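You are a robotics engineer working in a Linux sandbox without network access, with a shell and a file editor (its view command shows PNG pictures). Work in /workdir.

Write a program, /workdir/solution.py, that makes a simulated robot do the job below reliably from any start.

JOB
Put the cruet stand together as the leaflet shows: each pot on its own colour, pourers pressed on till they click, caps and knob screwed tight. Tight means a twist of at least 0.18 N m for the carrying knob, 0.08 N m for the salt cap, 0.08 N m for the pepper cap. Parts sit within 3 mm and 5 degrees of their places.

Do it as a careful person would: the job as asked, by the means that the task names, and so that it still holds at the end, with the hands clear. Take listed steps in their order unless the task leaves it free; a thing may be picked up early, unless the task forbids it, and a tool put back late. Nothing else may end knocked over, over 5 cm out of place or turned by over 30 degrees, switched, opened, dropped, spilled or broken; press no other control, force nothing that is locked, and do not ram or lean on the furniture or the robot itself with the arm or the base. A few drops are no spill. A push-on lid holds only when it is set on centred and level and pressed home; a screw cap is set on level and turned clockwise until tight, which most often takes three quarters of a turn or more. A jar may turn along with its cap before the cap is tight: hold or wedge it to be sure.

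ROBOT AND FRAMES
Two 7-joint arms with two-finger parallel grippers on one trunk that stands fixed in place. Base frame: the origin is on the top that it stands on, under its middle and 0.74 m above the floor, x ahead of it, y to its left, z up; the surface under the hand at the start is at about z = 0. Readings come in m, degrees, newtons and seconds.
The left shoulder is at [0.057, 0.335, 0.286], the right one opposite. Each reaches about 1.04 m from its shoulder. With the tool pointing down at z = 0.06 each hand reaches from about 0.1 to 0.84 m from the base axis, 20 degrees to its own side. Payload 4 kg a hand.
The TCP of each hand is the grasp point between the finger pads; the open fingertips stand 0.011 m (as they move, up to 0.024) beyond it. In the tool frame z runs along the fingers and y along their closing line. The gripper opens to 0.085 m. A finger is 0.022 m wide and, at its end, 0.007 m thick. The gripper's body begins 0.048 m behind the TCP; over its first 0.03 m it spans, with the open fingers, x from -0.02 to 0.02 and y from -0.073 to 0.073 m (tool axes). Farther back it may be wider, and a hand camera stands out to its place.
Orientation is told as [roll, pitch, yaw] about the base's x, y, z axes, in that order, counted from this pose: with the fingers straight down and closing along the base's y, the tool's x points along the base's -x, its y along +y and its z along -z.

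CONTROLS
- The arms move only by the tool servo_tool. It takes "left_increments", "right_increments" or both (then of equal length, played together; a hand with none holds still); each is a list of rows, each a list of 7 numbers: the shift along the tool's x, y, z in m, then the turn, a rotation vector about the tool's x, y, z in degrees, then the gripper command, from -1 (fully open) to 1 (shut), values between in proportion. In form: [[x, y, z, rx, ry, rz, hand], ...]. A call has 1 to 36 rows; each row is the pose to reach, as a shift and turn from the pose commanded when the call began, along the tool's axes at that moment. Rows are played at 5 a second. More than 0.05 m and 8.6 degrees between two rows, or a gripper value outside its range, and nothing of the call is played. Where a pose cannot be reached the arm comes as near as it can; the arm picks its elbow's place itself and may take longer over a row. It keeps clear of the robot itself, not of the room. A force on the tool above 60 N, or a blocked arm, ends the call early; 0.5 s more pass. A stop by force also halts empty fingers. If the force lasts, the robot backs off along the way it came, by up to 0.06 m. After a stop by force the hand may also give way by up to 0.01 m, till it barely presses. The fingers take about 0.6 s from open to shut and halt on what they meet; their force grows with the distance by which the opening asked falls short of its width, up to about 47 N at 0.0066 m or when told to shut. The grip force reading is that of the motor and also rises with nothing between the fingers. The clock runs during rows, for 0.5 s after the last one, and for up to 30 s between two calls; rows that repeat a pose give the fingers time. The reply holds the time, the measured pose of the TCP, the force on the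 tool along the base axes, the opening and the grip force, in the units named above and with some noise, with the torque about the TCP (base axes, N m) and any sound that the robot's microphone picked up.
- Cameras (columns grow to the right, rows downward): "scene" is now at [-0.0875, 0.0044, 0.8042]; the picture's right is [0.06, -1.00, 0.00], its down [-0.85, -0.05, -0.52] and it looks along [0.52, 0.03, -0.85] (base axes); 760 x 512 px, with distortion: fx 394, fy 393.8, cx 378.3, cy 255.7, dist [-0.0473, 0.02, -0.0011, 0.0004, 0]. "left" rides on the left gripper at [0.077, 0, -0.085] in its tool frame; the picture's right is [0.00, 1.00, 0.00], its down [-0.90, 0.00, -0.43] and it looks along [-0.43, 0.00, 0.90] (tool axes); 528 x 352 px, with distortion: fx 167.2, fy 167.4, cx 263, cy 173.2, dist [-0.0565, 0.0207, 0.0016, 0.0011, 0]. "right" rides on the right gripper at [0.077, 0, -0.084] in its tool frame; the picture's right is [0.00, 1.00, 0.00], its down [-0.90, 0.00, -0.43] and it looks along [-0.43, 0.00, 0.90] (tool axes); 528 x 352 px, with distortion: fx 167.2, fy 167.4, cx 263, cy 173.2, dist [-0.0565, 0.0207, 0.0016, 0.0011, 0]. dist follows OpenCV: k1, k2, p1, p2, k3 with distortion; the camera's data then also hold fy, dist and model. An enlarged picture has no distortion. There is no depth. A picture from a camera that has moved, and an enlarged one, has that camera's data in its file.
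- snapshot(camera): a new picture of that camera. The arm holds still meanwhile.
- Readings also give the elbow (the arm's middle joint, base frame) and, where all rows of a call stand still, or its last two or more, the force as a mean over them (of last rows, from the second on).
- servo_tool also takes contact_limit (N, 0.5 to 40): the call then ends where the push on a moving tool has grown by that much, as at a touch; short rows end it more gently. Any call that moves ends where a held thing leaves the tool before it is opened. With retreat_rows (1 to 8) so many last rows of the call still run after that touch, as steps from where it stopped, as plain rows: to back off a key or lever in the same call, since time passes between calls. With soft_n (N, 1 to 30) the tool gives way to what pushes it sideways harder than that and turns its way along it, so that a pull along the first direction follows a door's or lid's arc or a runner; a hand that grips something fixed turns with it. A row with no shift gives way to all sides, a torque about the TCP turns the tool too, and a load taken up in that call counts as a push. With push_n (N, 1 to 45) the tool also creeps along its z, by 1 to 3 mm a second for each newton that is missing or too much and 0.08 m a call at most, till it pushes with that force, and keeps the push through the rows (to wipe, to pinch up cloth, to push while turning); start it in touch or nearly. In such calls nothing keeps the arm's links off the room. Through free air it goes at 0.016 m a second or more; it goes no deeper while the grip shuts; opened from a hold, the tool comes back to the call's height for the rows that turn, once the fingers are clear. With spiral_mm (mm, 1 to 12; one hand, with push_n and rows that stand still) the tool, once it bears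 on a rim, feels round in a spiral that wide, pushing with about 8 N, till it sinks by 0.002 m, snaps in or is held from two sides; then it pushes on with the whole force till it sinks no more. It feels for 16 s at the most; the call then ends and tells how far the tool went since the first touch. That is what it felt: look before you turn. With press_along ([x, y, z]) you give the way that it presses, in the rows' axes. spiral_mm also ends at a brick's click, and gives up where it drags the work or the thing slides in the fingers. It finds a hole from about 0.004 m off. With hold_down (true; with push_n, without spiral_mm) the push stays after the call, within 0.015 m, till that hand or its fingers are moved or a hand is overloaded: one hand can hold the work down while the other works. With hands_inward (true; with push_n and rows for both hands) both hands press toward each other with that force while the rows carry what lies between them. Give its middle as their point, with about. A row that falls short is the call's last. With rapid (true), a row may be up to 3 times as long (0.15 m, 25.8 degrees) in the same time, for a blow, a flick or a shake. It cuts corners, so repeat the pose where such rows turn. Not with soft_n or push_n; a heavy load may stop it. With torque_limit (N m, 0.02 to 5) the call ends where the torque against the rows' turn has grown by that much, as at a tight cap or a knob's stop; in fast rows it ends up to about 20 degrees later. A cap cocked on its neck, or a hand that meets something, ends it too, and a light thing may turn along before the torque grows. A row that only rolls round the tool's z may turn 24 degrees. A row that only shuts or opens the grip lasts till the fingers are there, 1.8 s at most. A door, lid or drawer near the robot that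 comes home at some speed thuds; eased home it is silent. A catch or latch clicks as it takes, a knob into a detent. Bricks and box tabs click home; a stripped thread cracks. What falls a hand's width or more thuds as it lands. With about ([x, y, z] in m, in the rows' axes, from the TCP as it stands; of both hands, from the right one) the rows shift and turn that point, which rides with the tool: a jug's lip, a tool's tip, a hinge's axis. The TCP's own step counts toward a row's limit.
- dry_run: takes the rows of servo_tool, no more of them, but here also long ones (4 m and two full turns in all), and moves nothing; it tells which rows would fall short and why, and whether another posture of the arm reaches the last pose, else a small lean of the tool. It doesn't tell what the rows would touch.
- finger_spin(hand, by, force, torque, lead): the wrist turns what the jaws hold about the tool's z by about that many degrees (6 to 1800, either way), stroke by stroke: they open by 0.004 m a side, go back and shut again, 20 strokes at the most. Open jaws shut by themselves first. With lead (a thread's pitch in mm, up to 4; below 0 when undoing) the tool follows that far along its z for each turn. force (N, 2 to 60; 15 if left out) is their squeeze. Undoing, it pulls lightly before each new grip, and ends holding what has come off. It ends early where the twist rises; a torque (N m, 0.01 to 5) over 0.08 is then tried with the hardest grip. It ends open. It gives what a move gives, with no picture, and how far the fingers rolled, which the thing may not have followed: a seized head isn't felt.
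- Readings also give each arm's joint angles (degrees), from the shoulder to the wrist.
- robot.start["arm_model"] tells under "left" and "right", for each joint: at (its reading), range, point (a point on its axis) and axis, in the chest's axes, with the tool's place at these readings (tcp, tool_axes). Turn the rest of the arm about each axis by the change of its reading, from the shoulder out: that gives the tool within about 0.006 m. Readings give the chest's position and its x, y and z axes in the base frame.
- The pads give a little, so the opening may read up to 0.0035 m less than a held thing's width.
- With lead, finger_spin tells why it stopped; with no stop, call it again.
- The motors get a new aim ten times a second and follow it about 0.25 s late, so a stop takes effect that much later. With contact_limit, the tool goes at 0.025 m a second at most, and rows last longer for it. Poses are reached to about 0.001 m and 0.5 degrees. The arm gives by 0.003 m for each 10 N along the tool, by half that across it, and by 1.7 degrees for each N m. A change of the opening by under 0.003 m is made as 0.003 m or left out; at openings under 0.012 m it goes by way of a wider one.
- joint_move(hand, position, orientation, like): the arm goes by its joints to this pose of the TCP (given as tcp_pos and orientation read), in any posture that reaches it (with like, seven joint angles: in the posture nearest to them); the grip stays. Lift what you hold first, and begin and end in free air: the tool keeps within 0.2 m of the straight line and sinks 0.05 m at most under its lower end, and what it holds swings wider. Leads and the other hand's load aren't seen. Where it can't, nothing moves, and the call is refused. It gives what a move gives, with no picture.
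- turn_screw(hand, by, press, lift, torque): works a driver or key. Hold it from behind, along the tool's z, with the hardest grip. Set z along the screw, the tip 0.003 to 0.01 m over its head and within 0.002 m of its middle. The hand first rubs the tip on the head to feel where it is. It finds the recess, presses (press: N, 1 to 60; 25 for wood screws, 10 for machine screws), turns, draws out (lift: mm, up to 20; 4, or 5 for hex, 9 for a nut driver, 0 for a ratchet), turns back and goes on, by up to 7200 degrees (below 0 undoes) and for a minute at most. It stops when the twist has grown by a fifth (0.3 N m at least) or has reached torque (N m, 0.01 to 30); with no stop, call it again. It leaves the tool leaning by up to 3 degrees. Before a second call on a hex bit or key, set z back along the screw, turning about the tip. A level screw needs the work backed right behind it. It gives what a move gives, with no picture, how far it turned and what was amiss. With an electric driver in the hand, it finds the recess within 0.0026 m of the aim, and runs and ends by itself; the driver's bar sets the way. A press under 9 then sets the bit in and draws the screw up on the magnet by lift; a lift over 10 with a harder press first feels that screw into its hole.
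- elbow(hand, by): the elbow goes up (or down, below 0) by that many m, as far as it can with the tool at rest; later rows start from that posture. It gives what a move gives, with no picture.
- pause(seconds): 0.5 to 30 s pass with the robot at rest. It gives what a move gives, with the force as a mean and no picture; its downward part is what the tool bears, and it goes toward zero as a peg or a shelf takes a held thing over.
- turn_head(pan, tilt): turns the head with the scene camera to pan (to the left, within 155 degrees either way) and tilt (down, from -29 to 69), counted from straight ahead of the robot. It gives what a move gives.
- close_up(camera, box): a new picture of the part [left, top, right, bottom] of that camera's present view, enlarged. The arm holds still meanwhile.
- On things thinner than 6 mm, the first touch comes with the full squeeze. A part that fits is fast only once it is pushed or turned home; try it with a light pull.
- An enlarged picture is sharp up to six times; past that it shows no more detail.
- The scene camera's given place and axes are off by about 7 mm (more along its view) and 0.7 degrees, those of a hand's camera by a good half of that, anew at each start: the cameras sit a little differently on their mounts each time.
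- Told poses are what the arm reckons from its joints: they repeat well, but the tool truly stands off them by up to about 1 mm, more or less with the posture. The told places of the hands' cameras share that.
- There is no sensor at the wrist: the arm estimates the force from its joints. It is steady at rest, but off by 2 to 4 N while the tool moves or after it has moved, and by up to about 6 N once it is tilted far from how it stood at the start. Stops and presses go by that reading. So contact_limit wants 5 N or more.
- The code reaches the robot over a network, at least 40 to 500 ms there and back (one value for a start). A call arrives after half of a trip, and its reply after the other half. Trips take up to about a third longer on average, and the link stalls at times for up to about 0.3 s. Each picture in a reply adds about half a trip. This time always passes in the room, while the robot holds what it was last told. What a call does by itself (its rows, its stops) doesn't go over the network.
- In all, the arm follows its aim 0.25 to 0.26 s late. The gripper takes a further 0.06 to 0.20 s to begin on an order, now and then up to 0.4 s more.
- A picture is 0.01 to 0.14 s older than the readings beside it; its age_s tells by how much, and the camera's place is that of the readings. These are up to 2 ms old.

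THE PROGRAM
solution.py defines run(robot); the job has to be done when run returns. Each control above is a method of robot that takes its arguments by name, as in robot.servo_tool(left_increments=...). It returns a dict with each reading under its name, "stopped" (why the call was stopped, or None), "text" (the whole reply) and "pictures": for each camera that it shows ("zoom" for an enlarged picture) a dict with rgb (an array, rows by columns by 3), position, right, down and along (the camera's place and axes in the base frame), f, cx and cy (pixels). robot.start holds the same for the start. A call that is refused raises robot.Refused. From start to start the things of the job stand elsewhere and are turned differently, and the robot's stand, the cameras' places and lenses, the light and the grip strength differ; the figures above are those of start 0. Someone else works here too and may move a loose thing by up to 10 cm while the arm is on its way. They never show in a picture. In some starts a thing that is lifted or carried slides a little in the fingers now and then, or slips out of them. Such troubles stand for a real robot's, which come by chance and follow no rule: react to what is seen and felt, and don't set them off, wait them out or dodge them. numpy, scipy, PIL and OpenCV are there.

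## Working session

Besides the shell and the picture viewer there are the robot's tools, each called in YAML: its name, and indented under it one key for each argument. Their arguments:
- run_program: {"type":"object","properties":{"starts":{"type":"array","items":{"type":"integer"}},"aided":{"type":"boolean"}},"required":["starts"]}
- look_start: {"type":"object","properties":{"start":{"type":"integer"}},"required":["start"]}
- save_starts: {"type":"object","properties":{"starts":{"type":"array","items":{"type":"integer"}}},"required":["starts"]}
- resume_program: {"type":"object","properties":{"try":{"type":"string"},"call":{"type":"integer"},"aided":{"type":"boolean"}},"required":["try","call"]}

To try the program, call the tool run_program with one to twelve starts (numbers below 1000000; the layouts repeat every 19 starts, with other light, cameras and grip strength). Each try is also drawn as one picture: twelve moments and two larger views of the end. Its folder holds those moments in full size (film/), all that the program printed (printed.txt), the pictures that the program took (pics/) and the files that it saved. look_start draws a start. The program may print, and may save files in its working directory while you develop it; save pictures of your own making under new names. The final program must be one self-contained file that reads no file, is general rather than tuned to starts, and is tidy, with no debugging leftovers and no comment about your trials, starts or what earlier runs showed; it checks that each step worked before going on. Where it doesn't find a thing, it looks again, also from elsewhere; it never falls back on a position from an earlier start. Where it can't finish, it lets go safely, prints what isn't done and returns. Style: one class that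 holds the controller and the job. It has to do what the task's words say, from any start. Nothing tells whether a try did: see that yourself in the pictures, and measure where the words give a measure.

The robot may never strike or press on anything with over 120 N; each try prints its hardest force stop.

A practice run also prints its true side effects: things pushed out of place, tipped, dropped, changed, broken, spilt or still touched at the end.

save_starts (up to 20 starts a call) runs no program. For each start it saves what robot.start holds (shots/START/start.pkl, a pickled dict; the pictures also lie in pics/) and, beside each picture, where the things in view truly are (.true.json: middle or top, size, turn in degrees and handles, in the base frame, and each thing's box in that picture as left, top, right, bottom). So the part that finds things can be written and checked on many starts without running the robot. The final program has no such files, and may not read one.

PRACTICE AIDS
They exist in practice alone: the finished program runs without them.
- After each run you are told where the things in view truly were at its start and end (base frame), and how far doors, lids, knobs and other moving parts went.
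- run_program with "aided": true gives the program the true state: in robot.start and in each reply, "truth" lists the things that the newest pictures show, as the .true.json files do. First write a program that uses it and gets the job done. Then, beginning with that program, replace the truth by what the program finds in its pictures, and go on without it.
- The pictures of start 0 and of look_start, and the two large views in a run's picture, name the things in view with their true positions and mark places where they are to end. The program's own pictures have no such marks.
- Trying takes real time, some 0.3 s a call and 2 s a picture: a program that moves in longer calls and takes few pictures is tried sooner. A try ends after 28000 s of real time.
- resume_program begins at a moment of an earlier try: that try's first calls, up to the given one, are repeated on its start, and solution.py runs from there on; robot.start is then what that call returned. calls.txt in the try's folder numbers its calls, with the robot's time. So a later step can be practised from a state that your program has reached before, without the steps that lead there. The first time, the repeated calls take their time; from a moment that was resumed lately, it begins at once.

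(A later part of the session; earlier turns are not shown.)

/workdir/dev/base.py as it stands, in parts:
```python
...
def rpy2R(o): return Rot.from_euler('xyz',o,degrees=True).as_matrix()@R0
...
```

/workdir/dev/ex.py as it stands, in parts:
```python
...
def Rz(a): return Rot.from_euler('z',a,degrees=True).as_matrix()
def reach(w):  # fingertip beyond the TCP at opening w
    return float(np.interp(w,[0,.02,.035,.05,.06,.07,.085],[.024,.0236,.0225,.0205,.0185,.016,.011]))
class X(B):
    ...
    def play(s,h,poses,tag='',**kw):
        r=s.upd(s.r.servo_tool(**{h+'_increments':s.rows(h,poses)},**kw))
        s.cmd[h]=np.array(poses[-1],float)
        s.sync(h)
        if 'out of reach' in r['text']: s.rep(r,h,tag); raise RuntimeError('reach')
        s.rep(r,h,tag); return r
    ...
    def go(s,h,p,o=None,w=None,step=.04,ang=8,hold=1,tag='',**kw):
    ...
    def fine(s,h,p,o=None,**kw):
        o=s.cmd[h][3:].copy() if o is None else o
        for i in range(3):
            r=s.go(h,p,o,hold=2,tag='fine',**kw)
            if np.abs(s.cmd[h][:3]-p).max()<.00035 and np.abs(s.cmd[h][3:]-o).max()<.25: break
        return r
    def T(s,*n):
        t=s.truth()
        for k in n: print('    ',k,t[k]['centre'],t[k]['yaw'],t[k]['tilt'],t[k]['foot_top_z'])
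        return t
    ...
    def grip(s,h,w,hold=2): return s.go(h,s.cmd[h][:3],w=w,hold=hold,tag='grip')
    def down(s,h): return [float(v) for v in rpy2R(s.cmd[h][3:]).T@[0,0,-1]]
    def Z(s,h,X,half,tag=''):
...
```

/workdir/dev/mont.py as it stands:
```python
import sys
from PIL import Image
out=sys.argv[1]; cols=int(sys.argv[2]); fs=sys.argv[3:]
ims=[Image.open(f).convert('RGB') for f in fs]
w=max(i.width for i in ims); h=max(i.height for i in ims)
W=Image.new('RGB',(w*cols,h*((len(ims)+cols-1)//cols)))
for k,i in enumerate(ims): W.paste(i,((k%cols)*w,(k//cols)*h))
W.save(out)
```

resume_program:
  try: "012_start3"
  call: 151
  aided: true

```text
start 3: the program ran to its end; ended at 575 s after 40 calls; force stops 0; side effects: none; picture: runs/013_start3/film.png
truly, at the start (base frame, m): cruet stand foot middle [0.492, -0.03, 0.079], turned 88.0 degrees; holder plate middle [0.437, -0.29, 0.012], turned 90.0 degrees; handle sleeve middle [0.4, 0.3, 0.054], turned 90.0 degrees; oil cruet middle [0.553, -0.352, 0.059], turned 90.0 degrees; vinegar cruet middle [0.553, -0.228, 0.059], turned 90.0 degrees; salt shaker middle [0.47, 0.16, 0.034], turned 90.0 degrees; pepper shaker middle [0.47, 0.23, 0.034], turned 90.0 degrees; piri-piri bottle middle [0.4, 0.16, 0.047], turned 90.0 degrees; toothpick pot middle [0.4, 0.23, 0.041], turned 90.0 degrees; carrying knob middle [0.51, 0.314, 0.019], turned 113.0 degrees; oil pourer middle [0.613, -0.318, 0.023], turned 90.0 degrees; vinegar pourer middle [0.613, -0.262, 0.023], turned 90.0 degrees; salt cap middle [0.545, 0.16, 0.011], turned 90.0 degrees; pepper cap middle [0.529, 0.223, 0.011], turned 91.0 degrees; shaker tray middle [0.505, 0.23, 0.013], turned 90.0 degrees; cruet stand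 leaflet middle [0.186, 0.003, 0.133], turned 96.0 degrees
truly, at the end (base frame, m): cruet stand foot middle [0.492, -0.029, 0.079], turned 88.0 degrees; holder plate middle [0.493, -0.03, 0.038], turned 88.0 degrees; handle sleeve middle [0.493, -0.029, 0.096], turned 90.0 degrees; oil cruet middle [0.46, -0.074, 0.061], turned 88.0 degrees; vinegar cruet middle [0.464, 0.019, 0.061], turned 94.0 degrees; salt shaker middle [0.527, -0.057, 0.036], turned 101.0 degrees; pepper shaker middle [0.531, -0.005, 0.036], turned 76.0 degrees; piri-piri bottle middle [0.4, 0.16, 0.047], turned 90.0 degrees; toothpick pot middle [0.4, 0.23, 0.041], turned 90.0 degrees; carrying knob middle [0.492, -0.029, 0.161], turned 104.0 degrees; oil pourer middle [0.46, -0.074, 0.125], turned 147.0 degrees; vinegar pourer middle [0.464, 0.019, 0.125], turned -151.0 degrees; salt cap middle [0.545, 0.16, 0.011], turned 90.0 degrees; pepper cap middle [0.529, 0.223, 0.011], turned 91.0 degrees; cruet tray middle [0.505, -0.29, 0.006], turned 90.0 degrees; shaker tray middle [0.505, 0.23, 0.013], turned 90.0 degrees
iral r [529.4, -58.2, 74.1] [-0.2, 12.8, -38.1] F [-2.0, 0.1, 3.8] Tz -0.18 w 0.0339 37.7 ['the right tool went since the first touch: [-0.0005, 0.0003, -0.0004]', 'stopped in row 10 (right hand): it sank and bears again, or is held from two sides; the commanded pose is now the measured one']
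     salt shaker [0.526, -0.057, 0.044] 98.0 2 [0.013, 0.075]
     cruet stand foot [0.492, -0.029, 0.079] 88.0 0 [0.0, 0.157]
 569.2 grip r [529.4, -58.3, 74.1] [-0.1, 12.9, -38.1] F [-2.3, 0.6, 2.5] Tz -0.18 w 0.0415 0.1 
 571.3  r [529.0, -58.1, 274.5] [-0.1, 12.8, -38.1] F [-3.2, -1.5, 0.0] Tz -0.14 w 0.0415 0.1 
 573.9  r [450.2, -299.8, 299.8] [0.0, 0.1, -38.7] F [-1.1, -0.9, -0.1] Tz 0.03 w 0.0415 0.1 
     salt shaker [0.527, -0.057, 0.036] 101.0 0 [0.006, 0.066]
     pepper shaker [0.531, -0.005, 0.036] 76.0 0 [0.006, 0.066]
     cruet stand foot [0.492, -0.029, 0.079] 88.0 0 [0.0, 0.157]
```

```bash
cd /workdir; cut -c1-330 runs/013_start3/printed.txt
```

```text
 483.4  l [450.0, 350.0, 330.6] [-0.1, 0.1, 179.8] F [0.3, -1.4, -1.4] Tz 0.15 w 0.0444 0.1 
 488.0  l [470.1, 229.9, 299.4] [0.1, 12.2, 45.0] F [1.3, -0.6, 0.6] Tz 0.16 w 0.0484 0.1 
     pepper shaker [0.47, 0.23, 0.034] 90.0 0 [0.004, 0.064]
 490.8  l [471.5, 232.9, 134.4] [0.1, 12.1, 45.1] F [0.4, -2.4, 0.2] Tz 0.08 w 0.0484 0.0 
 492.8  l [472.9, 231.9, 64.2] [0.1, 12.0, 45.1] F [0.8, -0.6, 0.8] Tz 0.1 w 0.0484 0.0 
 494.7 grip l [472.7, 231.8, 64.1] [0.1, 12.0, 45.1] F [1.1, -0.6, 1.0] Tz 0.09 w 0.0339 38.2 
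 497.2  l [471.1, 231.9, 264.5] [-0.1, 11.8, 45.0] F [0.4, -2.0, -2.0] Tz -0.02 w 0.0339 37.5 
 500.1  l [532.1, -2.1, 263.7] [0.2, 12.1, 35.1] F [0.1, -1.9, -0.6] Tz 0.0 w 0.0339 38.1 
 507.6  l [532.4, -2.1, 104.4] [-0.1, 11.7, 34.6] F [0.5, -2.6, 0.1] Tz -0.01 w 0.0339 38.2 
     pepper shaker [0.53, -0.004, 0.075] 80.0 0 [0.044, 0.105]
 509.8 fine l [532.7, -2.0, 100.8] [-0.3, 12.3, 35.0] F [0.8, -1.9, -0.6] Tz 0.04 w 0.0339 37.1 
 511.3 fine l [531.4, -2.3, 100.4] [0.2, 12.1, 34.6] F [0.8, -1.4, -1.0] Tz 0.01 w 0.0339 37.3 
 512.9 fine l [531.8, -1.8, 100.1] [-0.1, 11.6, 35.1] F [0.3, -0.5, 0.2] Tz 0.03 w 0.0339 37.8 
     pepper shaker [0.529, -0.003, 0.07] 80.0 0 [0.04, 0.1]
 516.2  l [531.9, -2.4, 73.8] [0.0, 12.4, 35.0] F [0.3, -1.2, 1.7] Tz 0.06 w 0.0339 37.6 ['stopped in row 9 (left hand): TOUCH']
     pepper shaker [0.529, -0.004, 0.044] 80.0 0 [0.014, 0.074]
     pepper shaker [0.529, -0.004, 0.044] 80.0 0 [0.014, 0.074]
     cruet stand foot [0.492, -0.029, 0.079] 88.0 0 [0.0, 0.157]
 519.3 grip l [531.8, -1.6, 73.9] [0.0, 12.3, 35.0] F [1.6, -1.1, 0.3] Tz -0.01 w 0.0415 0.0 
 521.7  l [531.2, -2.9, 274.2] [-0.1, 12.3, 35.0] F [1.2, -1.3, 0.9] Tz -0.02 w 0.0415 0.0 
 524.9  l [451.2, 350.8, 301.0] [0.1, -0.2, 34.7] F [0.4, -2.6, 0.0] Tz 0.07 w 0.0415 0.0 
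 526.2  r [449.1, -299.6, 330.4] [-0.1, -0.2, 179.9] F [-2.7, -1.1, -0.6] Tz -0.04 w 0.0853 0.0 
 530.8  r [470.4, 160.2, 299.4] [0.0, 12.2, -44.9] F [-2.0, -1.1, 0.5] Tz -0.11 w 0.0484 0.1 
     salt shaker [0.47, 0.16, 0.034] 90.0 0 [0.004, 0.064]
 533.6  r [472.2, 156.7, 134.3] [0.2, 11.9, -44.9] F [-1.6, -1.8, -0.3] Tz -0.17 w 0.0484 0.0 
 535.6  r [471.6, 157.7, 63.8] [-0.1, 11.9, -45.4] F [-4.2, 0.7, 1.6] Tz -0.14 w 0.0484 0.0 
 537.5 grip r [471.7, 157.9, 64.5] [-0.1, 11.9, -45.4] F [-4.2, 0.5, 1.8] Tz -0.13 w 0.0339 37.9 
 540.0  r [472.4, 158.6, 264.0] [-0.2, 11.9, -44.9] F [-3.2, -0.4, 0.8] Tz -0.29 w 0.0339 37.4 
 542.7  r [530.3, -59.9, 263.7] [-0.1, 12.3, -38.9] F [-3.6, -0.7, 0.3] Tz -0.04 w 0.0339 37.7 
 550.2  r [530.6, -59.7, 103.7] [0.2, 12.0, -38.8] F [-1.5, 1.0, 0.8] Tz -0.15 w 0.0339 38.1 
     salt shaker [0.528, -0.058, 0.074] 97.0 0 [0.044, 0.104]
 552.4 fine r [530.1, -59.4, 100.5] [0.2, 11.9, -38.8] F [-0.9, 0.5, 1.0] Tz -0.04 w 0.0339 37.7 
     salt shaker [0.527, -0.058, 0.07] 97.0 0 [0.04, 0.101]
 555.8  r [529.8, -59.3, 74.6] [0.0, 12.1, -38.7] F [-2.7, -0.6, 1.1] Tz -0.12 w 0.0339 37.9 ['stopped in row 9 (right hand): TOUCH']
     salt shaker [0.527, -0.058, 0.045] 97.0 0 [0.014, 0.075]
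 566.8 spiral r [529.4, -58.2, 74.1] [-0.2, 12.8, -38.1] F [-2.0, 0.1, 3.8] Tz -0.18 w 0.0339 37.7 ['the right tool went since the first touch: [-0.0005, 0.0003, -0.0004]', 'stopped in row 10 (right hand): it sank and bears again, or is held from two sides; the commanded pose is now the measured one']
     salt shaker [0.526, -0.057, 0.044] 98.0 2 [0.013, 0.075]
     cruet stand foot [0.492, -0.029, 0.079] 88.0 0 [0.0, 0.157]
 569.2 grip r [529.4, -58.3, 74.1] [-0.1, 12.9, -38.1] F [-2.3, 0.6, 2.5] Tz -0.18 w 0.0415 0.1 
 571.3  r [529.0, -58.1, 274.5] [-0.1, 12.8, -38.1] F [-3.2, -1.5, 0.0] Tz -0.14 w 0.0415 0.1 
 573.9  r [450.2, -299.8, 299.8] [0.0, 0.1, -38.7] F [-1.1, -0.9, -0.1] Tz 0.03 w 0.0415 0.1 
     salt shaker [0.527, -0.057, 0.036] 101.0 0 [0.006, 0.066]
     pepper shaker [0.531, -0.005, 0.036] 76.0 0 [0.006, 0.066]
     cruet stand foot [0.492, -0.029, 0.079] 88.0 0 [0.0, 0.157]
                                                                                                                                                                                                                                                                                                                                          
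```

View /workdir/runs/013_start3/film.png

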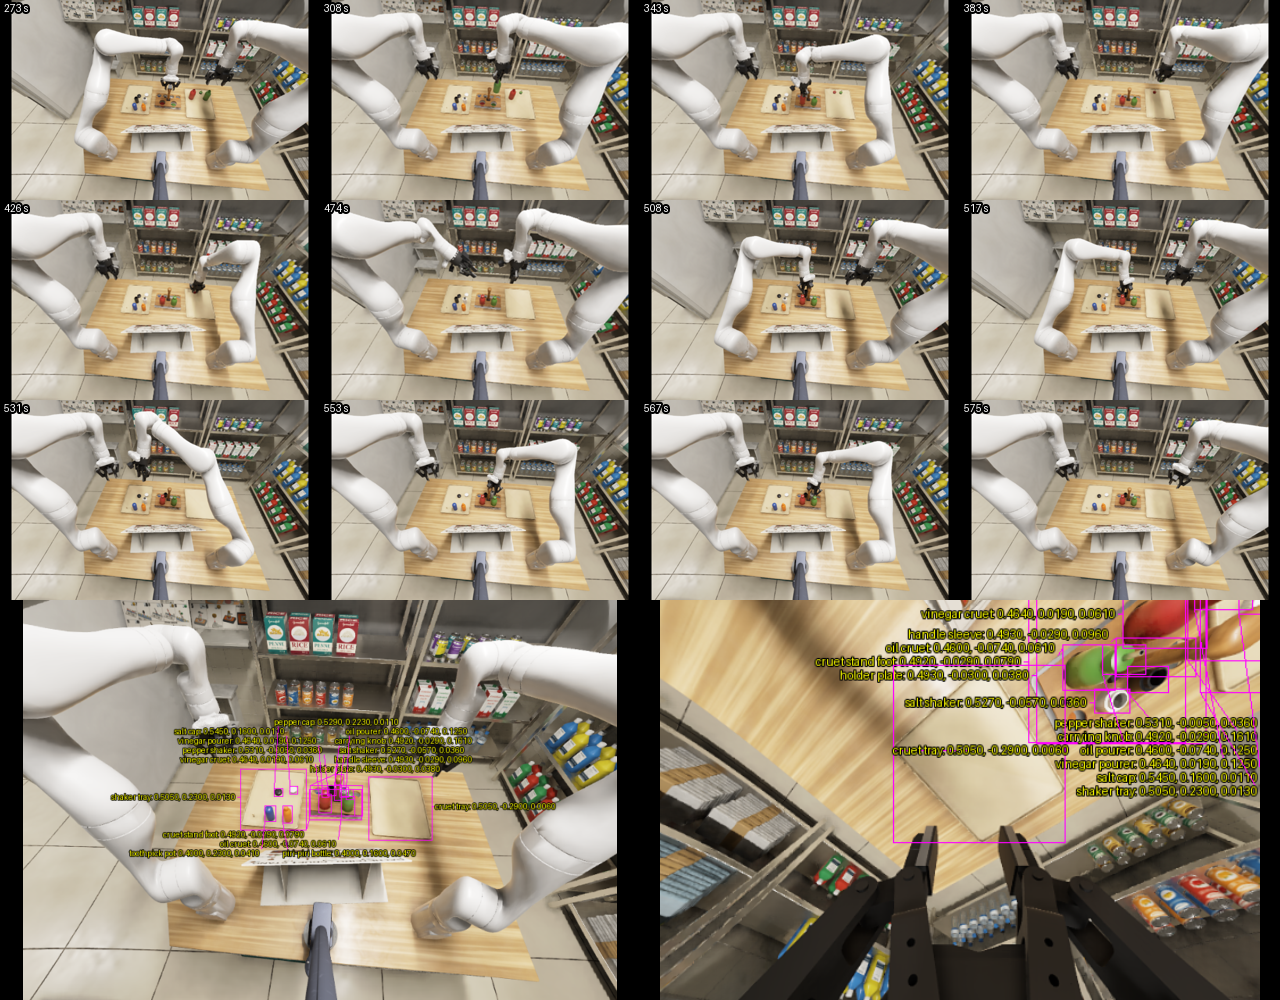

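```bash
cd /workdir; tail -1 runs/013_start3/calls.txt; cat > solution.py <<'E'
import sys,os
sys.path.insert(0,'/workdir/dev')
from ex import *
def run(robot):
    b=X(robot,{'left':0,'right':0}); T=b.T
    F=np.array([.4925,-.0295,0]); fy=88; RF=Rz(fy)
    def tcp(P,o,w=.034):
        R=rpy2R(o); return np.array(P)-R[:,2]*reach(w)-R[:,0]*.004
    h='left'; name='pepper cap'
    C=np.array([.529,.223,0]); H=np.array([.5305,-.0045,0])
    yaw=np.degrees(np.arctan2(*(F-H)[1::-1]))%360
    o=[0,-20,200]
    b.go(h,C+[0,0,.3],o,w=.046)
    C=np.array(T(name)[name]['centre'])*[1,1,0]
    zg=.004+.0015+.007*np.sin(np.radians(20))
    b.go(h,tcp(C+[0,0,.08],o),o);b.go(h,tcp(C+[0,0,zg],o),o,step=.02); b.Z(h,C+[0,0,.01],.04); b.grip(h,0)
    b.go(h,tcp(C+[0,0,zg+.2],o),o,step=.03); o=[0,-20,yaw+35]
    b.Z(h,C+[0,0,zg+.2],.03)
    zg-=.004
    b.go(h,tcp(H+[0,0,zg+.2],o),o,step=.03); b.go(h,tcp(H+[0,0,zg+.072],o),o,step=.02,contact_limit=8); T(name)
    b.fine(h,tcp(H+[0,0,zg+.071],o),o); T(name); b.Z(h,H+[0,0,.066],.03)
    b.go(h,tcp(H+[0,0,zg+.056],o),o,step=.003,contact_limit=5); T(name,'pepper shaker'); b.Z(h,H+[0,0,.066],.03)
    for k in range(3):
        R=rpy2R(b.cmd[h][3:]); P=b.cmd[h][:3]+R[:,2]*reach(.034)+R[:,0]*.004
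        def q(y): return np.r_[tcp(P,[0,-20,y]),0,-20,y]
        b.play(h,[q(y) for y in np.linspace(yaw+35,yaw-35,10)[1:]],'turn',push_n=6,press_along=b.down(h)); T(name,'pepper shaker')
        b.grip(h,.04)
        b.play(h,[q(y) for y in np.linspace(yaw-35,yaw+35,10)[1:]],'back')
        b.grip(h,0)
    b.Z(h,H+[0,0,.066],.03)
    print(' '*1600)
E
```

```text
191 574.3 s snapshot
```

resume_program:
  try: "013_start3"
  call: 191
  aided: true

```text
start 3: the program ran to its end; ended at 642 s after 36 calls; force stops 0; side effects: cruet pepper is still touched; cruet pepper cap is still touched; picture: runs/014_start3/film.png
truly, at the start (base frame, m): cruet stand foot middle [0.492, -0.03, 0.079], turned 88.0 degrees; holder plate middle [0.437, -0.29, 0.012], turned 90.0 degrees; handle sleeve middle [0.4, 0.3, 0.054], turned 90.0 degrees; oil cruet middle [0.553, -0.352, 0.059], turned 90.0 degrees; vinegar cruet middle [0.553, -0.228, 0.059], turned 90.0 degrees; salt shaker middle [0.47, 0.16, 0.034], turned 90.0 degrees; pepper shaker middle [0.47, 0.23, 0.034], turned 90.0 degrees; piri-piri bottle middle [0.4, 0.16, 0.047], turned 90.0 degrees; toothpick pot middle [0.4, 0.23, 0.041], turned 90.0 degrees; carrying knob middle [0.51, 0.314, 0.019], turned 113.0 degrees; oil pourer middle [0.613, -0.318, 0.023], turned 90.0 degrees; vinegar pourer middle [0.613, -0.262, 0.023], turned 90.0 degrees; salt cap middle [0.545, 0.16, 0.011], turned 90.0 degrees; pepper cap middle [0.529, 0.223, 0.011], turned 91.0 degrees; shaker tray middle [0.505, 0.23, 0.013], turned 90.0 degrees; cruet stand leaflet middle [0.186, 0.003, 0.133], turned 96.0 degrees
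truly, at the end (base frame, m): cruet stand foot middle [0.492, -0.029, 0.079], turned 88.0 degrees; holder plate middle [0.493, -0.03, 0.038], turned 88.0 degrees; handle sleeve middle [0.493, -0.029, 0.096], turned 90.0 degrees; oil cruet middle [0.46, -0.074, 0.061], turned 88.0 degrees; vinegar cruet middle [0.464, 0.019, 0.061], turned 94.0 degrees; salt shaker middle [0.527, -0.057, 0.036], turned 101.0 degrees; pepper shaker middle [0.53, -0.004, 0.036], turned 46.0 degrees; piri-piri bottle middle [0.4, 0.16, 0.047], turned 90.0 degrees; toothpick pot middle [0.4, 0.23, 0.041], turned 90.0 degrees; carrying knob middle [0.492, -0.029, 0.161], turned 104.0 degrees; oil pourer middle [0.46, -0.074, 0.125], turned 147.0 degrees; vinegar pourer middle [0.464, 0.019, 0.125], turned -151.0 degrees; salt cap middle [0.545, 0.16, 0.011], turned 90.0 degrees; pepper cap middle [0.531, -0.004, 0.068], turned -70.0 degrees; shaker tray middle [0.505, 0.23, 0.013], turned 90.0 degrees; cruet tray middle [0.505, -0.29, 0.006], turned 90.0 degrees
.004, 0.069] -1.0 0 [0.061, 0.076]
     pepper shaker [0.531, -0.004, 0.036] 54.0 1 [0.006, 0.066]
 625.7 grip l [534.3, -4.3, 85.6] [-0.1, -20.3, 178.4] F [1.1, -0.2, 0.3] Tz 0.11 w 0.04 0.0 
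 628.5 back l [531.2, -1.3, 82.1] [0.4, -19.7, -111.8] F [0.4, -2.3, -0.4] Tz 0.03 w 0.04 0.1 
 630.3 grip l [531.3, -1.1, 81.9] [0.4, -19.7, -111.9] F [0.6, -2.5, 0.2] Tz 0.0 w 0.0331 37.4 
 633.2 turn l [533.5, -4.3, 81.5] [0.3, -20.3, 178.3] F [-1.6, 0.1, 3.4] Tz 0.04 w 0.0331 37.3 
     pepper cap [0.531, -0.004, 0.068] -71.0 1 [0.061, 0.075]
     pepper shaker [0.531, -0.004, 0.036] 45.0 1 [0.006, 0.066]
 636.0 grip l [533.4, -4.3, 81.4] [0.3, -20.3, 178.3] F [-0.5, -1.3, -0.9] Tz 0.02 w 0.0403 0.1 
 638.8 back l [532.2, -1.6, 79.6] [-0.2, -19.9, -111.5] F [0.3, -2.8, 0.3] Tz 0.0 w 0.0403 0.0 
 640.7 grip l [531.9, -1.7, 79.8] [-0.2, -20.0, -111.7] F [-0.3, -3.0, 1.5] Tz -0.02 w 0.0331 37.9
```

```bash
cd /workdir; d=$(ls -d runs/*|tail -1); cut -c1-330 $d/printed.txt; tail -1 $d/calls.txt; cat dev/last.sh; dev/last.sh 3
```

```text
 579.5  l [525.3, 229.4, 300.6] [0.1, -19.3, -167.7] F [0.2, -1.6, 0.7] Tz -0.1 w 0.0464 0.0 
 580.9  l [528.9, 222.4, 299.8] [0.1, -19.8, -160.2] F [1.9, -1.3, 0.5] Tz -0.02 w 0.0464 0.0 
     pepper cap [0.529, 0.223, 0.011] 91.0 0 [0.004, 0.018]
 583.7  l [532.4, 224.6, 102.1] [0.0, -20.1, -160.2] F [0.8, -1.1, -0.5] Tz 0.04 w 0.0464 0.0 
 585.6  l [533.0, 224.8, 30.9] [-0.1, -19.9, -159.8] F [-0.2, -1.9, -0.3] Tz 0.03 w 0.0464 0.1 
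 588.0 grip l [533.1, 224.9, 30.9] [0.0, -19.8, -159.8] F [-0.1, -1.4, -0.2] Tz 0.01 w 0.0331 37.7 
 590.7  l [532.8, 224.3, 230.9] [0.0, -19.9, -159.8] F [1.8, 0.2, -0.1] Tz -0.01 w 0.0331 37.5 
 594.1  l [531.3, -1.7, 225.5] [-0.3, -20.4, -111.7] F [0.8, -2.3, -0.3] Tz -0.1 w 0.0331 37.5 
 600.3  l [532.2, 0.5, 98.5] [-0.1, -19.7, -111.9] F [2.1, -2.4, 0.8] Tz 0.01 w 0.0331 37.7 
     pepper cap [0.531, -0.003, 0.079] 139.0 0 [0.072, 0.086]
 602.5 fine l [532.1, -0.6, 97.8] [0.1, -20.1, -111.4] F [1.3, -2.4, 0.3] Tz -0.09 w 0.0331 37.4 
 604.0 fine l [532.3, -1.3, 97.7] [0.1, -19.8, -111.7] F [0.7, -2.3, -0.3] Tz -0.1 w 0.0331 37.5 
 605.5 fine l [532.2, -0.3, 97.7] [0.1, -19.8, -111.7] F [0.9, -2.6, 0.3] Tz -0.1 w 0.0331 38.0 
     pepper cap [0.531, -0.004, 0.078] 139.0 0 [0.071, 0.085]
 608.8  l [531.8, -1.0, 88.9] [0.0, -19.8, -111.7] F [-0.2, -1.5, 1.0] Tz -0.08 w 0.0331 37.5 ['stopped in row 6 (left hand): TOUCH']
     pepper cap [0.53, -0.005, 0.069] 139.0 0 [0.062, 0.076]
     pepper shaker [0.53, -0.005, 0.036] 76.0 0 [0.006, 0.066]
 612.9 turn l [534.7, -4.4, 88.5] [0.2, -20.4, 178.1] F [0.6, -0.7, 4.6] Tz 0.07 w 0.0331 37.7 
     pepper cap [0.53, -0.004, 0.069] 69.0 0 [0.062, 0.076]
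     pepper shaker [0.53, -0.004, 0.036] 67.0 0 [0.006, 0.066]
 615.7 grip l [534.8, -4.5, 88.5] [0.3, -20.4, 178.1] F [1.5, -1.6, -0.5] Tz 0.06 w 0.0403 0.1 
 618.4 back l [531.3, -1.1, 85.5] [0.2, -20.1, -111.5] F [1.3, -2.0, 0.1] Tz 0.01 w 0.0403 0.0 
 620.1 grip l [531.5, -1.0, 85.7] [0.3, -20.1, -111.7] F [1.5, -2.0, 0.2] Tz 0.01 w 0.0339 38.2 
 622.9 turn l [534.4, -4.2, 85.6] [-0.2, -20.3, 178.4] F [0.7, 2.1, 6.7] Tz 0.11 w 0.0339 37.8 
     pepper cap [0.531, -0.004, 0.069] -1.0 0 [0.061, 0.076]
     pepper shaker [0.531, -0.004, 0.036] 54.0 1 [0.006, 0.066]
 625.7 grip l [534.3, -4.3, 85.6] [-0.1, -20.3, 178.4] F [1.1, -0.2, 0.3] Tz 0.11 w 0.04 0.0 
 628.5 back l [531.2, -1.3, 82.1] [0.4, -19.7, -111.8] F [0.4, -2.3, -0.4] Tz 0.03 w 0.04 0.1 
 630.3 grip l [531.3, -1.1, 81.9] [0.4, -19.7, -111.9] F [0.6, -2.5, 0.2] Tz 0.0 w 0.0331 37.4 
 633.2 turn l [533.5, -4.3, 81.5] [0.3, -20.3, 178.3] F [-1.6, 0.1, 3.4] Tz 0.04 w 0.0331 37.3 
     pepper cap [0.531, -0.004, 0.068] -71.0 1 [0.061, 0.075]
     pepper shaker [0.531, -0.004, 0.036] 45.0 1 [0.006, 0.066]
 636.0 grip l [533.4, -4.3, 81.4] [0.3, -20.3, 178.3] F [-0.5, -1.3, -0.9] Tz 0.02 w 0.0403 0.1 
 638.8 back l [532.2, -1.6, 79.6] [-0.2, -19.9, -111.5] F [0.3, -2.8, 0.3] Tz 0.0 w 0.0403 0.0 
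 640.7 grip l [531.9, -1.7, 79.8] [-0.2, -20.0, -111.7] F [-0.3, -3.0, 1.5] Tz -0.02 w 0.0331 37.9 
                                                                                                                                                                                                                                                                                                                                          
227 641.2 s close_up
#!/bin/bash
# last.sh [cols] : montage of the newest run's pictures
d=$(ls -d /workdir/runs/* | tail -1); echo $d
python3 /workdir/dev/mont.py /tmp/a.png ${1:-3} $(ls $d/pics/*.png | grep -v -e 000_ -e _scene)
/workdir/runs/014_start3
```

View /tmp/a.png

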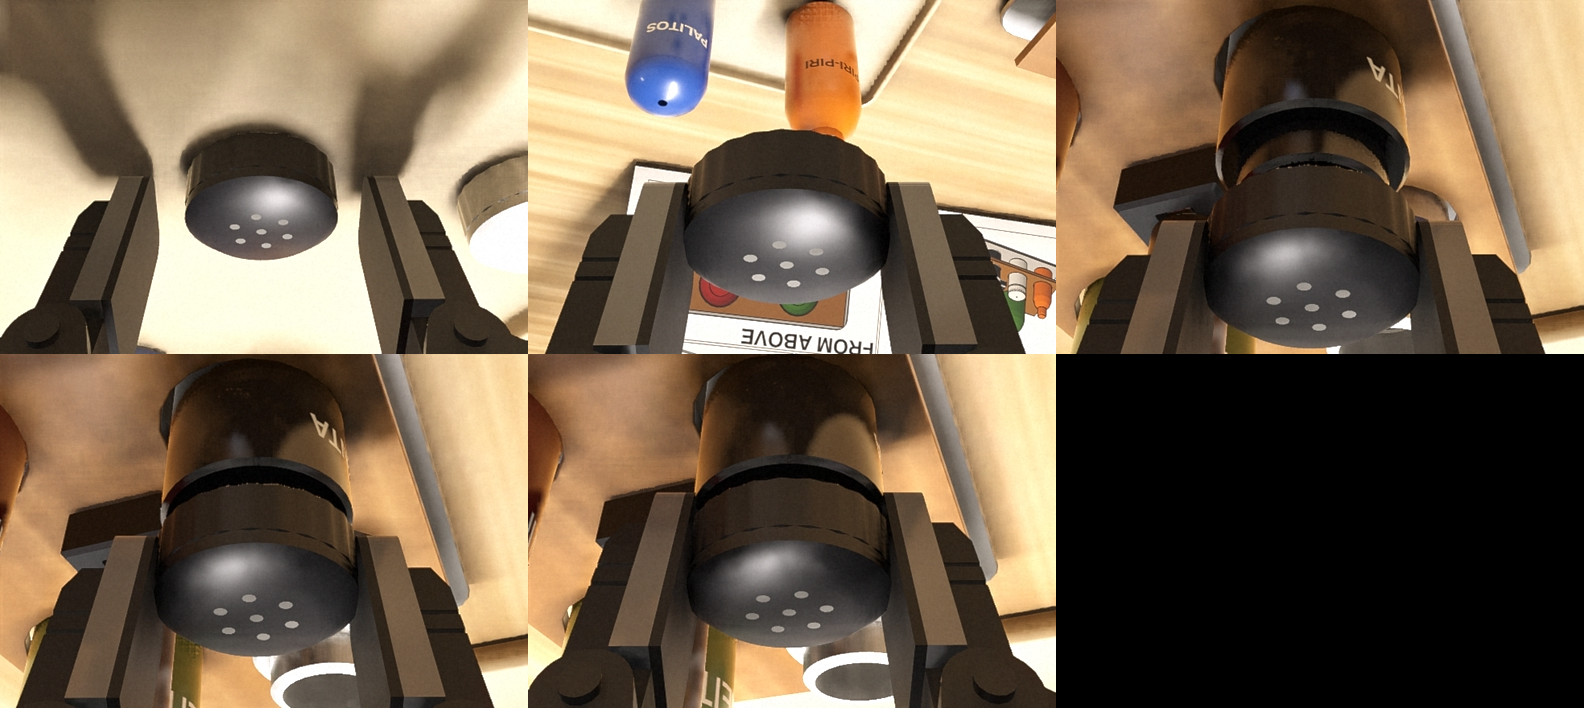

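```bash
cd /workdir; cat > solution.py <<'E'
import sys,os
sys.path.insert(0,'/workdir/dev')
from ex import *
def run(robot):
    b=X(robot,{'left':1,'right':0}); T=b.T
    F=np.array([.4925,-.0295,0]); fy=88; RF=Rz(fy)
    def tcp(P,o,w=.034):
        R=rpy2R(o); return np.array(P)-R[:,2]*reach(w)-R[:,0]*.004
    h='left'; name='pepper cap'
    H=np.array([.5303,-.0043,0])
    yaw=np.degrees(np.arctan2(*(F-H)[1::-1]))%360
    b.grip(h,.04)
    P=H+[0,0,.0635]
    def q(y): return np.r_[tcp(P,[0,-20,y]),0,-20,y]
    b.fine(h,q(yaw+35)[:3],q(yaw+35)[3:])
    for k in range(14):
        b.grip(h,0)
        b.play(h,[b.cmd[h]]*3+[q(y) for y in np.linspace(yaw+35,yaw-35,10)[1:]],'turn',push_n=20,press_along=b.down(h)); T(name,'pepper shaker')
        b.play(h,[b.cmd[h]]*1,'unload',push_n=1,press_along=b.down(h))
        b.grip(h,.04)
        b.play(h,[q(y) for y in np.linspace(yaw-35,yaw+35,10)[1:]],'back')
        b.go(h,q(yaw+35)[:3],q(yaw+35)[3:])
    b.Z(h,H+[0,0,.066],.03)
    print(' '*1600)
E
```

```text
(no output)
```

resume_program:
  try: "014_start3"
  call: 227
  aided: true

```text
start 3: the program ran to its end; ended at 834 s after 103 calls; force stops 0; side effects: none; picture: runs/015_start3/film.png
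truly, at the start (base frame, m): cruet stand foot middle [0.492, -0.03, 0.079], turned 88.0 degrees; holder plate middle [0.437, -0.29, 0.012], turned 90.0 degrees; handle sleeve middle [0.4, 0.3, 0.054], turned 90.0 degrees; oil cruet middle [0.553, -0.352, 0.059], turned 90.0 degrees; vinegar cruet middle [0.553, -0.228, 0.059], turned 90.0 degrees; salt shaker middle [0.47, 0.16, 0.034], turned 90.0 degrees; pepper shaker middle [0.47, 0.23, 0.034], turned 90.0 degrees; piri-piri bottle middle [0.4, 0.16, 0.047], turned 90.0 degrees; toothpick pot middle [0.4, 0.23, 0.041], turned 90.0 degrees; carrying knob middle [0.51, 0.314, 0.019], turned 113.0 degrees; oil pourer middle [0.613, -0.318, 0.023], turned 90.0 degrees; vinegar pourer middle [0.613, -0.262, 0.023], turned 90.0 degrees; salt cap middle [0.545, 0.16, 0.011], turned 90.0 degrees; pepper cap middle [0.529, 0.223, 0.011], turned 91.0 degrees; shaker tray middle [0.505, 0.23, 0.013], turned 90.0 degrees; cruet stand leaflet middle [0.186, 0.003, 0.133], turned 96.0 degrees
truly, at the end (base frame, m): cruet stand foot middle [0.493, -0.03, 0.079], turned 88.0 degrees; holder plate middle [0.493, -0.03, 0.038], turned 88.0 degrees; handle sleeve middle [0.493, -0.029, 0.096], turned 90.0 degrees; oil cruet middle [0.46, -0.074, 0.061], turned 88.0 degrees; vinegar cruet middle [0.464, 0.019, 0.061], turned 94.0 degrees; salt shaker middle [0.527, -0.058, 0.036], turned 101.0 degrees; pepper shaker middle [0.531, -0.004, 0.036], turned -9.0 degrees; piri-piri bottle middle [0.4, 0.16, 0.047], turned 90.0 degrees; toothpick pot middle [0.4, 0.23, 0.041], turned 90.0 degrees; carrying knob middle [0.493, -0.03, 0.161], turned 104.0 degrees; oil pourer middle [0.46, -0.074, 0.125], turned 147.0 degrees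; vinegar pourer middle [0.464, 0.019, 0.125], turned -151.0 degrees; salt cap middle [0.545, 0.16, 0.011], turned 90.0 degrees; pepper cap middle [0.531, -0.004, 0.065], turned 54.0 degrees; shaker tray middle [0.505, 0.23, 0.013], turned 90.0 degrees; cruet tray middle [0.505, -0.29, 0.006], turned 90.0 degrees

 818.6 back l [531.4, -1.4, 82.2] [0.0, -19.7, -111.4] F [0.3, -3.5, 0.4] Tz 0.01 w 0.0409 0.0 
 820.0  l [532.0, -0.5, 84.7] [0.2, -20.1, -111.6] F [0.3, -0.8, -0.4] Tz 0.13 w 0.0409 0.0 
 821.8 grip l [532.1, -0.6, 84.9] [0.2, -20.1, -111.7] F [0.3, -0.8, -0.2] Tz 0.12 w 0.0336 38.0 
 825.1 turn l [534.7, -3.7, 84.7] [0.2, -20.1, 179.1] F [-4.4, 2.8, 23.3] Tz 0.04 w 0.0336 37.8 
     pepper cap [0.531, -0.004, 0.065] 54.0 0 [0.058, 0.072]
     pepper shaker [0.531, -0.003, 0.036] -9.0 0 [0.006, 0.066]
 826.9 unload l [534.7, -4.1, 84.8] [0.2, -20.2, 179.0] F [-2.0, 0.1, 11.2] Tz -0.02 w 0.0336 37.6 
 829.0 grip l [534.5, -4.1, 84.9] [0.2, -20.2, 179.0] F [0.1, -1.7, 2.3] Tz -0.04 w 0.0409 0.0 
 831.8 back l [531.3, -0.2, 82.1] [-0.1, -19.8, -111.3] F [1.2, -1.8, -0.1] Tz 0.02 w 0.0409 0.1 
 833.1  l [532.1, -0.8, 85.4] [0.0, -20.2, -111.5] F [-0.7, -2.5, -0.7] Tz -0.03 w 0.0409 0.1
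```

```bash
cd /workdir; d=$(ls -d runs/*|tail -1); cut -c1-250 $d/printed.txt | grep -v grip; tail -1 $d/calls.txt
```

```text
 644.7 fine l [532.5, -1.4, 86.5] [0.1, -19.9, -111.3] F [0.8, -2.5, 0.2] Tz -0.14 w 0.04 0.0 
 646.2 fine l [530.7, -0.1, 85.6] [0.1, -19.9, -111.2] F [1.4, -2.7, 0.9] Tz -0.2 w 0.04 0.0 
 647.8 fine l [532.1, -0.9, 85.6] [-0.4, -20.1, -111.1] F [0.5, -1.2, 1.7] Tz -0.01 w 0.04 0.0 
 652.8 turn l [534.9, -5.1, 86.0] [0.4, -20.1, 178.6] F [-4.8, 0.4, 19.1] Tz -0.06 w 0.0331 37.7 
     pepper cap [0.531, -0.005, 0.068] -140.0 0 [0.06, 0.075]
     pepper shaker [0.531, -0.005, 0.036] 45.0 0 [0.006, 0.066]
 654.6 unload l [534.7, -5.0, 86.0] [0.4, -20.0, 178.6] F [-2.2, -2.0, 9.2] Tz -0.07 w 0.0331 37.4 
 659.7 back l [531.1, 0.6, 80.1] [-0.1, -19.7, -111.5] F [0.2, -2.2, -0.6] Tz 0.1 w 0.0403 0.1 
 661.1  l [531.9, -1.1, 86.3] [0.0, -19.7, -111.6] F [-0.2, -0.5, -0.6] Tz 0.19 w 0.0403 0.1 
 666.4 turn l [535.1, -5.2, 85.6] [0.2, -20.0, 178.9] F [-3.6, 1.1, 18.5] Tz 0.04 w 0.0339 37.9 
     pepper cap [0.531, -0.005, 0.067] 151.0 0 [0.06, 0.074]
     pepper shaker [0.531, -0.005, 0.036] 45.0 0 [0.006, 0.066]
 668.2 unload l [534.9, -5.1, 85.6] [0.2, -19.9, 178.9] F [-1.3, -0.8, 9.0] Tz 0.06 w 0.0339 37.6 
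 673.0 back l [530.9, 0.3, 80.3] [-0.3, -19.6, -110.9] F [2.0, -2.4, -0.2] Tz -0.16 w 0.0397 0.1 
 674.4  l [532.5, -1.5, 85.7] [0.0, -20.0, -111.7] F [-0.1, -1.3, 0.2] Tz 0.02 w 0.0397 0.1 
 679.4 turn l [535.1, -4.9, 85.9] [0.4, -20.1, 178.5] F [-4.1, 0.9, 20.1] Tz -0.07 w 0.0336 38.0 
     pepper cap [0.531, -0.005, 0.067] 81.0 0 [0.06, 0.074]
     pepper shaker [0.531, -0.005, 0.036] 45.0 0 [0.006, 0.066]
 681.2 unload l [534.7, -4.8, 86.0] [0.5, -19.8, 178.5] F [-0.1, -1.6, 8.4] Tz -0.07 w 0.0336 37.5 
 686.1 back l [530.9, -0.1, 80.8] [0.0, -19.4, -111.5] F [1.5, -2.2, 0.2] Tz 0.12 w 0.0403 0.1 
 687.5  l [531.9, -1.2, 86.1] [-0.2, -20.1, -111.3] F [-0.3, -2.7, -0.1] Tz 0.15 w 0.0403 0.1 
 692.6 turn l [535.2, -4.9, 85.5] [0.5, -20.0, 179.0] F [-2.8, 0.4, 18.7] Tz 0.07 w 0.0328 37.6 
     pepper cap [0.531, -0.005, 0.066] 12.0 0 [0.059, 0.073]
     pepper shaker [0.531, -0.005, 0.036] 45.0 0 [0.006, 0.066]
 694.4 unload l [535.1, -4.9, 85.6] [0.5, -19.9, 178.9] F [-0.4, -1.5, 9.0] Tz 0.09 w 0.0328 38.0 
 699.3 back l [530.5, 0.3, 79.8] [-0.1, -19.7, -111.0] F [-0.5, -0.6, 1.1] Tz 0.12 w 0.04 0.0 
 700.6  l [532.2, -0.6, 86.4] [0.1, -20.1, -111.3] F [0.5, -1.5, -0.8] Tz 0.08 w 0.04 0.0 
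 705.7 turn l [535.6, -5.3, 85.8] [0.2, -20.1, 178.5] F [-2.6, 2.4, 18.1] Tz 0.07 w 0.0339 37.7 
     pepper cap [0.531, -0.005, 0.066] -58.0 0 [0.059, 0.073]
     pepper shaker [0.531, -0.005, 0.036] 44.0 0 [0.006, 0.066]
 707.6 unload l [535.4, -5.3, 85.9] [0.3, -20.0, 178.5] F [-0.3, 0.7, 9.2] Tz 0.07 w 0.0339 37.4 
 712.5 back l [530.6, 0.6, 80.8] [0.1, -19.7, -111.4] F [0.4, -2.2, 0.5] Tz -0.08 w 0.0403 0.1 
 713.8  l [531.5, -0.6, 85.9] [0.1, -19.7, -111.4] F [1.0, -1.4, 0.4] Tz 0.01 w 0.0409 0.0 
 719.1 turn l [534.4, -5.6, 84.9] [0.1, -20.0, 178.8] F [-5.3, 1.9, 20.5] Tz 0.01 w 0.0336 37.8 
     pepper cap [0.531, -0.005, 0.066] -128.0 0 [0.059, 0.073]
     pepper shaker [0.531, -0.005, 0.036] 44.0 0 [0.006, 0.066]
 720.9 unload l [534.3, -5.6, 84.9] [0.2, -20.0, 178.8] F [-2.4, -0.5, 9.3] Tz 0.0 w 0.0336 37.7 
 725.8 back l [531.4, 1.5, 82.0] [0.2, -19.8, -111.2] F [0.8, -2.0, 1.9] Tz -0.14 w 0.0403 0.0 
 727.1  l [531.9, -0.7, 86.2] [0.1, -19.8, -111.4] F [0.3, -2.9, 1.2] Tz 0.03 w 0.0403 0.0 
 732.7 turn l [535.1, -5.2, 84.2] [0.4, -20.1, 178.4] F [-3.9, 0.6, 20.1] Tz -0.02 w 0.0331 37.9 
     pepper cap [0.531, -0.005, 0.065] 162.0 0 [0.058, 0.072]
     pepper shaker [0.531, -0.005, 0.036] 43.0 0 [0.006, 0.066]
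 734.5 unload l [535.0, -5.1, 84.3] [0.5, -20.1, 178.4] F [-1.2, -1.7, 8.9] Tz -0.02 w 0.0331 38.0 
 739.4 back l [531.9, 0.6, 80.9] [0.4, -19.8, -111.5] F [-0.2, -1.1, 0.8] Tz -0.03 w 0.04 0.1 
 740.7  l [531.4, -1.2, 86.6] [-0.1, -20.0, -111.5] F [1.8, -2.1, 1.1] Tz -0.12 w 0.04 0.0 
 745.8 turn l [535.2, -4.2, 85.7] [0.1, -20.2, 179.2] F [-3.5, 2.4, 20.6] Tz 0.01 w 0.0339 37.5 
     pepper cap [0.531, -0.004, 0.065] 93.0 0 [0.058, 0.072]
     pepper shaker [0.531, -0.004, 0.036] 31.0 0 [0.006, 0.066]
 747.6 unload l [535.0, -4.4, 85.8] [0.1, -20.1, 179.1] F [-0.3, 0.0, 9.5] Tz -0.06 w 0.0339 37.8 
 752.5 back l [531.7, -0.2, 80.2] [-0.2, -19.9, -111.2] F [-0.9, -3.6, -0.5] Tz 0.02 w 0.0409 0.1 
 753.8  l [531.6, -1.4, 86.8] [0.3, -19.7, -111.5] F [-0.1, -1.1, -0.7] Tz 0.03 w 0.0409 0.1 
 759.2 turn l [534.1, -3.5, 86.2] [0.0, -20.1, 179.0] F [-4.8, 4.5, 20.3] Tz 0.18 w 0.0336 37.7 
     pepper cap [0.531, -0.003, 0.065] 23.0 1 [0.058, 0.072]
     pepper shaker [0.531, -0.003, 0.036] -39.0 1 [0.006, 0.066]
 761.0 unload l [533.9, -3.7, 86.2] [0.1, -20.0, 178.7] F [-0.8, 0.7, 8.9] Tz 0.04 w 0.0336 37.2 
 765.8 back l [532.2, -0.4, 81.3] [-0.3, -20.3, -111.2] F [-0.6, -2.3, 0.9] Tz 0.07 w 0.0403 0.1 
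 767.1  l [531.6, -1.1, 86.7] [0.3, -20.1, -111.6] F [0.3, -1.9, -1.6] Tz -0.03 w 0.0403 0.0 
 772.5 turn l [533.6, -3.9, 86.3] [-0.4, -20.0, 179.3] F [-5.9, 3.4, 20.7] Tz 0.12 w 0.0331 36.8 
     pepper cap [0.531, -0.004, 0.065] -46.0 1 [0.058, 0.072]
     pepper shaker [0.531, -0.003, 0.036] -109.0 1 [0.006, 0.066]
 774.2 unload l [533.6, -4.1, 86.3] [-0.3, -20.0, 178.9] F [-3.3, -0.2, 9.7] Tz 0.0 w 0.0331 37.6 
 779.1 back l [533.0, -1.2, 81.8] [-0.1, -20.1, -111.0] F [0.5, -3.2, 0.0] Tz -0.02 w 0.04 0.0 
 780.4  l [531.5, -0.5, 85.5] [0.4, -19.8, -111.3] F [-0.9, -3.1, -0.2] Tz 0.03 w 0.04 0.0 
 785.4 turn l [534.5, -3.7, 84.0] [0.3, -20.0, 178.8] F [-4.5, 2.0, 18.4] Tz 0.16 w 0.0328 37.9 
     pepper cap [0.531, -0.003, 0.065] -107.0 1 [0.058, 0.072]
     pepper shaker [0.531, -0.003, 0.036] -170.0 1 [0.006, 0.066]
 787.3 unload l [534.4, -4.0, 84.0] [0.3, -20.0, 178.7] F [-1.9, -0.5, 9.3] Tz 0.09 w 0.0328 37.2 
 792.1 back l [531.4, -0.9, 81.7] [0.0, -19.8, -110.9] F [-0.5, -2.1, 0.8] Tz 0.02 w 0.04 0.0 
 793.4  l [531.1, -0.9, 85.9] [0.0, -19.8, -111.6] F [-0.6, -0.7, -0.3] Tz 0.05 w 0.04 0.1 
 798.5 turn l [535.0, -3.9, 83.7] [0.3, -20.3, 179.1] F [-4.6, 2.5, 16.6] Tz 0.16 w 0.0328 37.8 
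     pepper cap [0.531, -0.004, 0.065] -167.0 1 [0.058, 0.072]
     pepper shaker [0.531, -0.003, 0.036] 130.0 0 [0.006, 0.066]
 800.2 unload l [534.8, -4.3, 83.8] [0.3, -20.3, 179.0] F [-2.4, 0.5, 8.9] Tz 0.11 w 0.0328 37.8 
 805.3 back l [532.2, -0.7, 82.0] [0.0, -20.0, -111.7] F [0.2, -2.4, -0.5] Tz -0.19 w 0.04 0.0 
 806.6  l [531.0, -0.3, 85.3] [-0.1, -20.0, -111.3] F [1.4, -2.8, -0.1] Tz -0.19 w 0.04 0.0 
 811.9 turn l [534.8, -3.9, 84.7] [0.2, -20.0, 178.9] F [-6.7, 2.9, 20.6] Tz 0.04 w 0.0336 37.6 
     pepper cap [0.531, -0.004, 0.065] 123.0 1 [0.058, 0.072]
     pepper shaker [0.531, -0.003, 0.036] 61.0 0 [0.006, 0.066]
 813.7 unload l [534.7, -4.2, 84.8] [0.2, -20.0, 178.8] F [-3.5, 0.0, 9.3] Tz -0.03 w 0.0336 38.0 
 818.6 back l [531.4, -1.4, 82.2] [0.0, -19.7, -111.4] F [0.3, -3.5, 0.4] Tz 0.01 w 0.0409 0.0 
 820.0  l [532.0, -0.5, 84.7] [0.2, -20.1, -111.6] F [0.3, -0.8, -0.4] Tz 0.13 w 0.0409 0.0 
 825.1 turn l [534.7, -3.7, 84.7] [0.2, -20.1, 179.1] F [-4.4, 2.8, 23.3] Tz 0.04 w 0.0336 37.8 
     pepper cap [0.531, -0.004, 0.065] 54.0 0 [0.058, 0.072]
     pepper shaker [0.531, -0.003, 0.036] -9.0 0 [0.006, 0.066]
 826.9 unload l [534.7, -4.1, 84.8] [0.2, -20.2, 179.0] F [-2.0, 0.1, 11.2] Tz -0.02 w 0.0336 37.6 
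 831.8 back l [531.3, -0.2, 82.1] [-0.1, -19.8, -111.3] F [1.2, -1.8, -0.1] Tz 0.02 w 0.0409 0.1 
 833.1  l [532.1, -0.8, 85.4] [0.0, -20.2, -111.5] F [-0.7, -2.5, -0.7] Tz -0.03 w 0.0409 0.1 
                                                                                                                                                                                                                                                          
330 833.6 s close_up
```

```bash
cd /workdir; python3 - <<'E'
import re
L=[l for l in open('runs/015_start3/printed.txt') if ' Tz ' in l]
for i,l in enumerate(L):
    if ' turn ' in l:
        f=lambda s:(float(re.search(r'Tz (\S+)',s)[1]),float(re.search(r'F \[.*?, .*?, (.*?)\]',s)[1]))
        print(f(L[i-1]),f(l),f(L[i+1]),f(L[i+2]), 'held %.2f'%(f(l)[0]-f(L[i+2])[0]))
E
```

```text
(-0.06, 2.2) (-0.06, 19.1) (-0.07, 9.2) (-0.06, -0.4) held 0.00
(0.16, -0.8) (0.04, 18.5) (0.06, 9.0) (0.06, -0.2) held -0.02
(0.06, 0.5) (-0.07, 20.1) (-0.07, 8.4) (-0.06, 0.6) held -0.01
(0.16, 1.3) (0.07, 18.7) (0.09, 9.0) (0.06, -0.3) held 0.01
(0.07, -0.4) (0.07, 18.1) (0.07, 9.2) (0.07, -0.5) held 0.00
(0.0, 1.3) (0.01, 20.5) (0.0, 9.3) (0.0, 0.6) held 0.01
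(0.12, 1.0) (-0.02, 20.1) (-0.02, 8.9) (-0.08, 0.3) held 0.06
(-0.12, 1.1) (0.01, 20.6) (-0.06, 9.5) (-0.05, 1.3) held 0.06
(0.02, -0.4) (0.18, 20.3) (0.04, 8.9) (0.01, 0.3) held 0.17
(-0.05, -1.4) (0.12, 20.7) (0.0, 9.7) (-0.05, 0.4) held 0.17
(0.1, -0.1) (0.16, 18.4) (0.09, 9.3) (0.05, 0.7) held 0.11
(0.06, -0.2) (0.16, 16.6) (0.11, 8.9) (0.09, 0.1) held 0.07
(-0.18, 0.2) (0.04, 20.6) (-0.03, 9.3) (-0.05, 0.1) held 0.09
(0.12, -0.2) (0.04, 23.3) (-0.02, 11.2) (-0.04, 2.3) held 0.08
```

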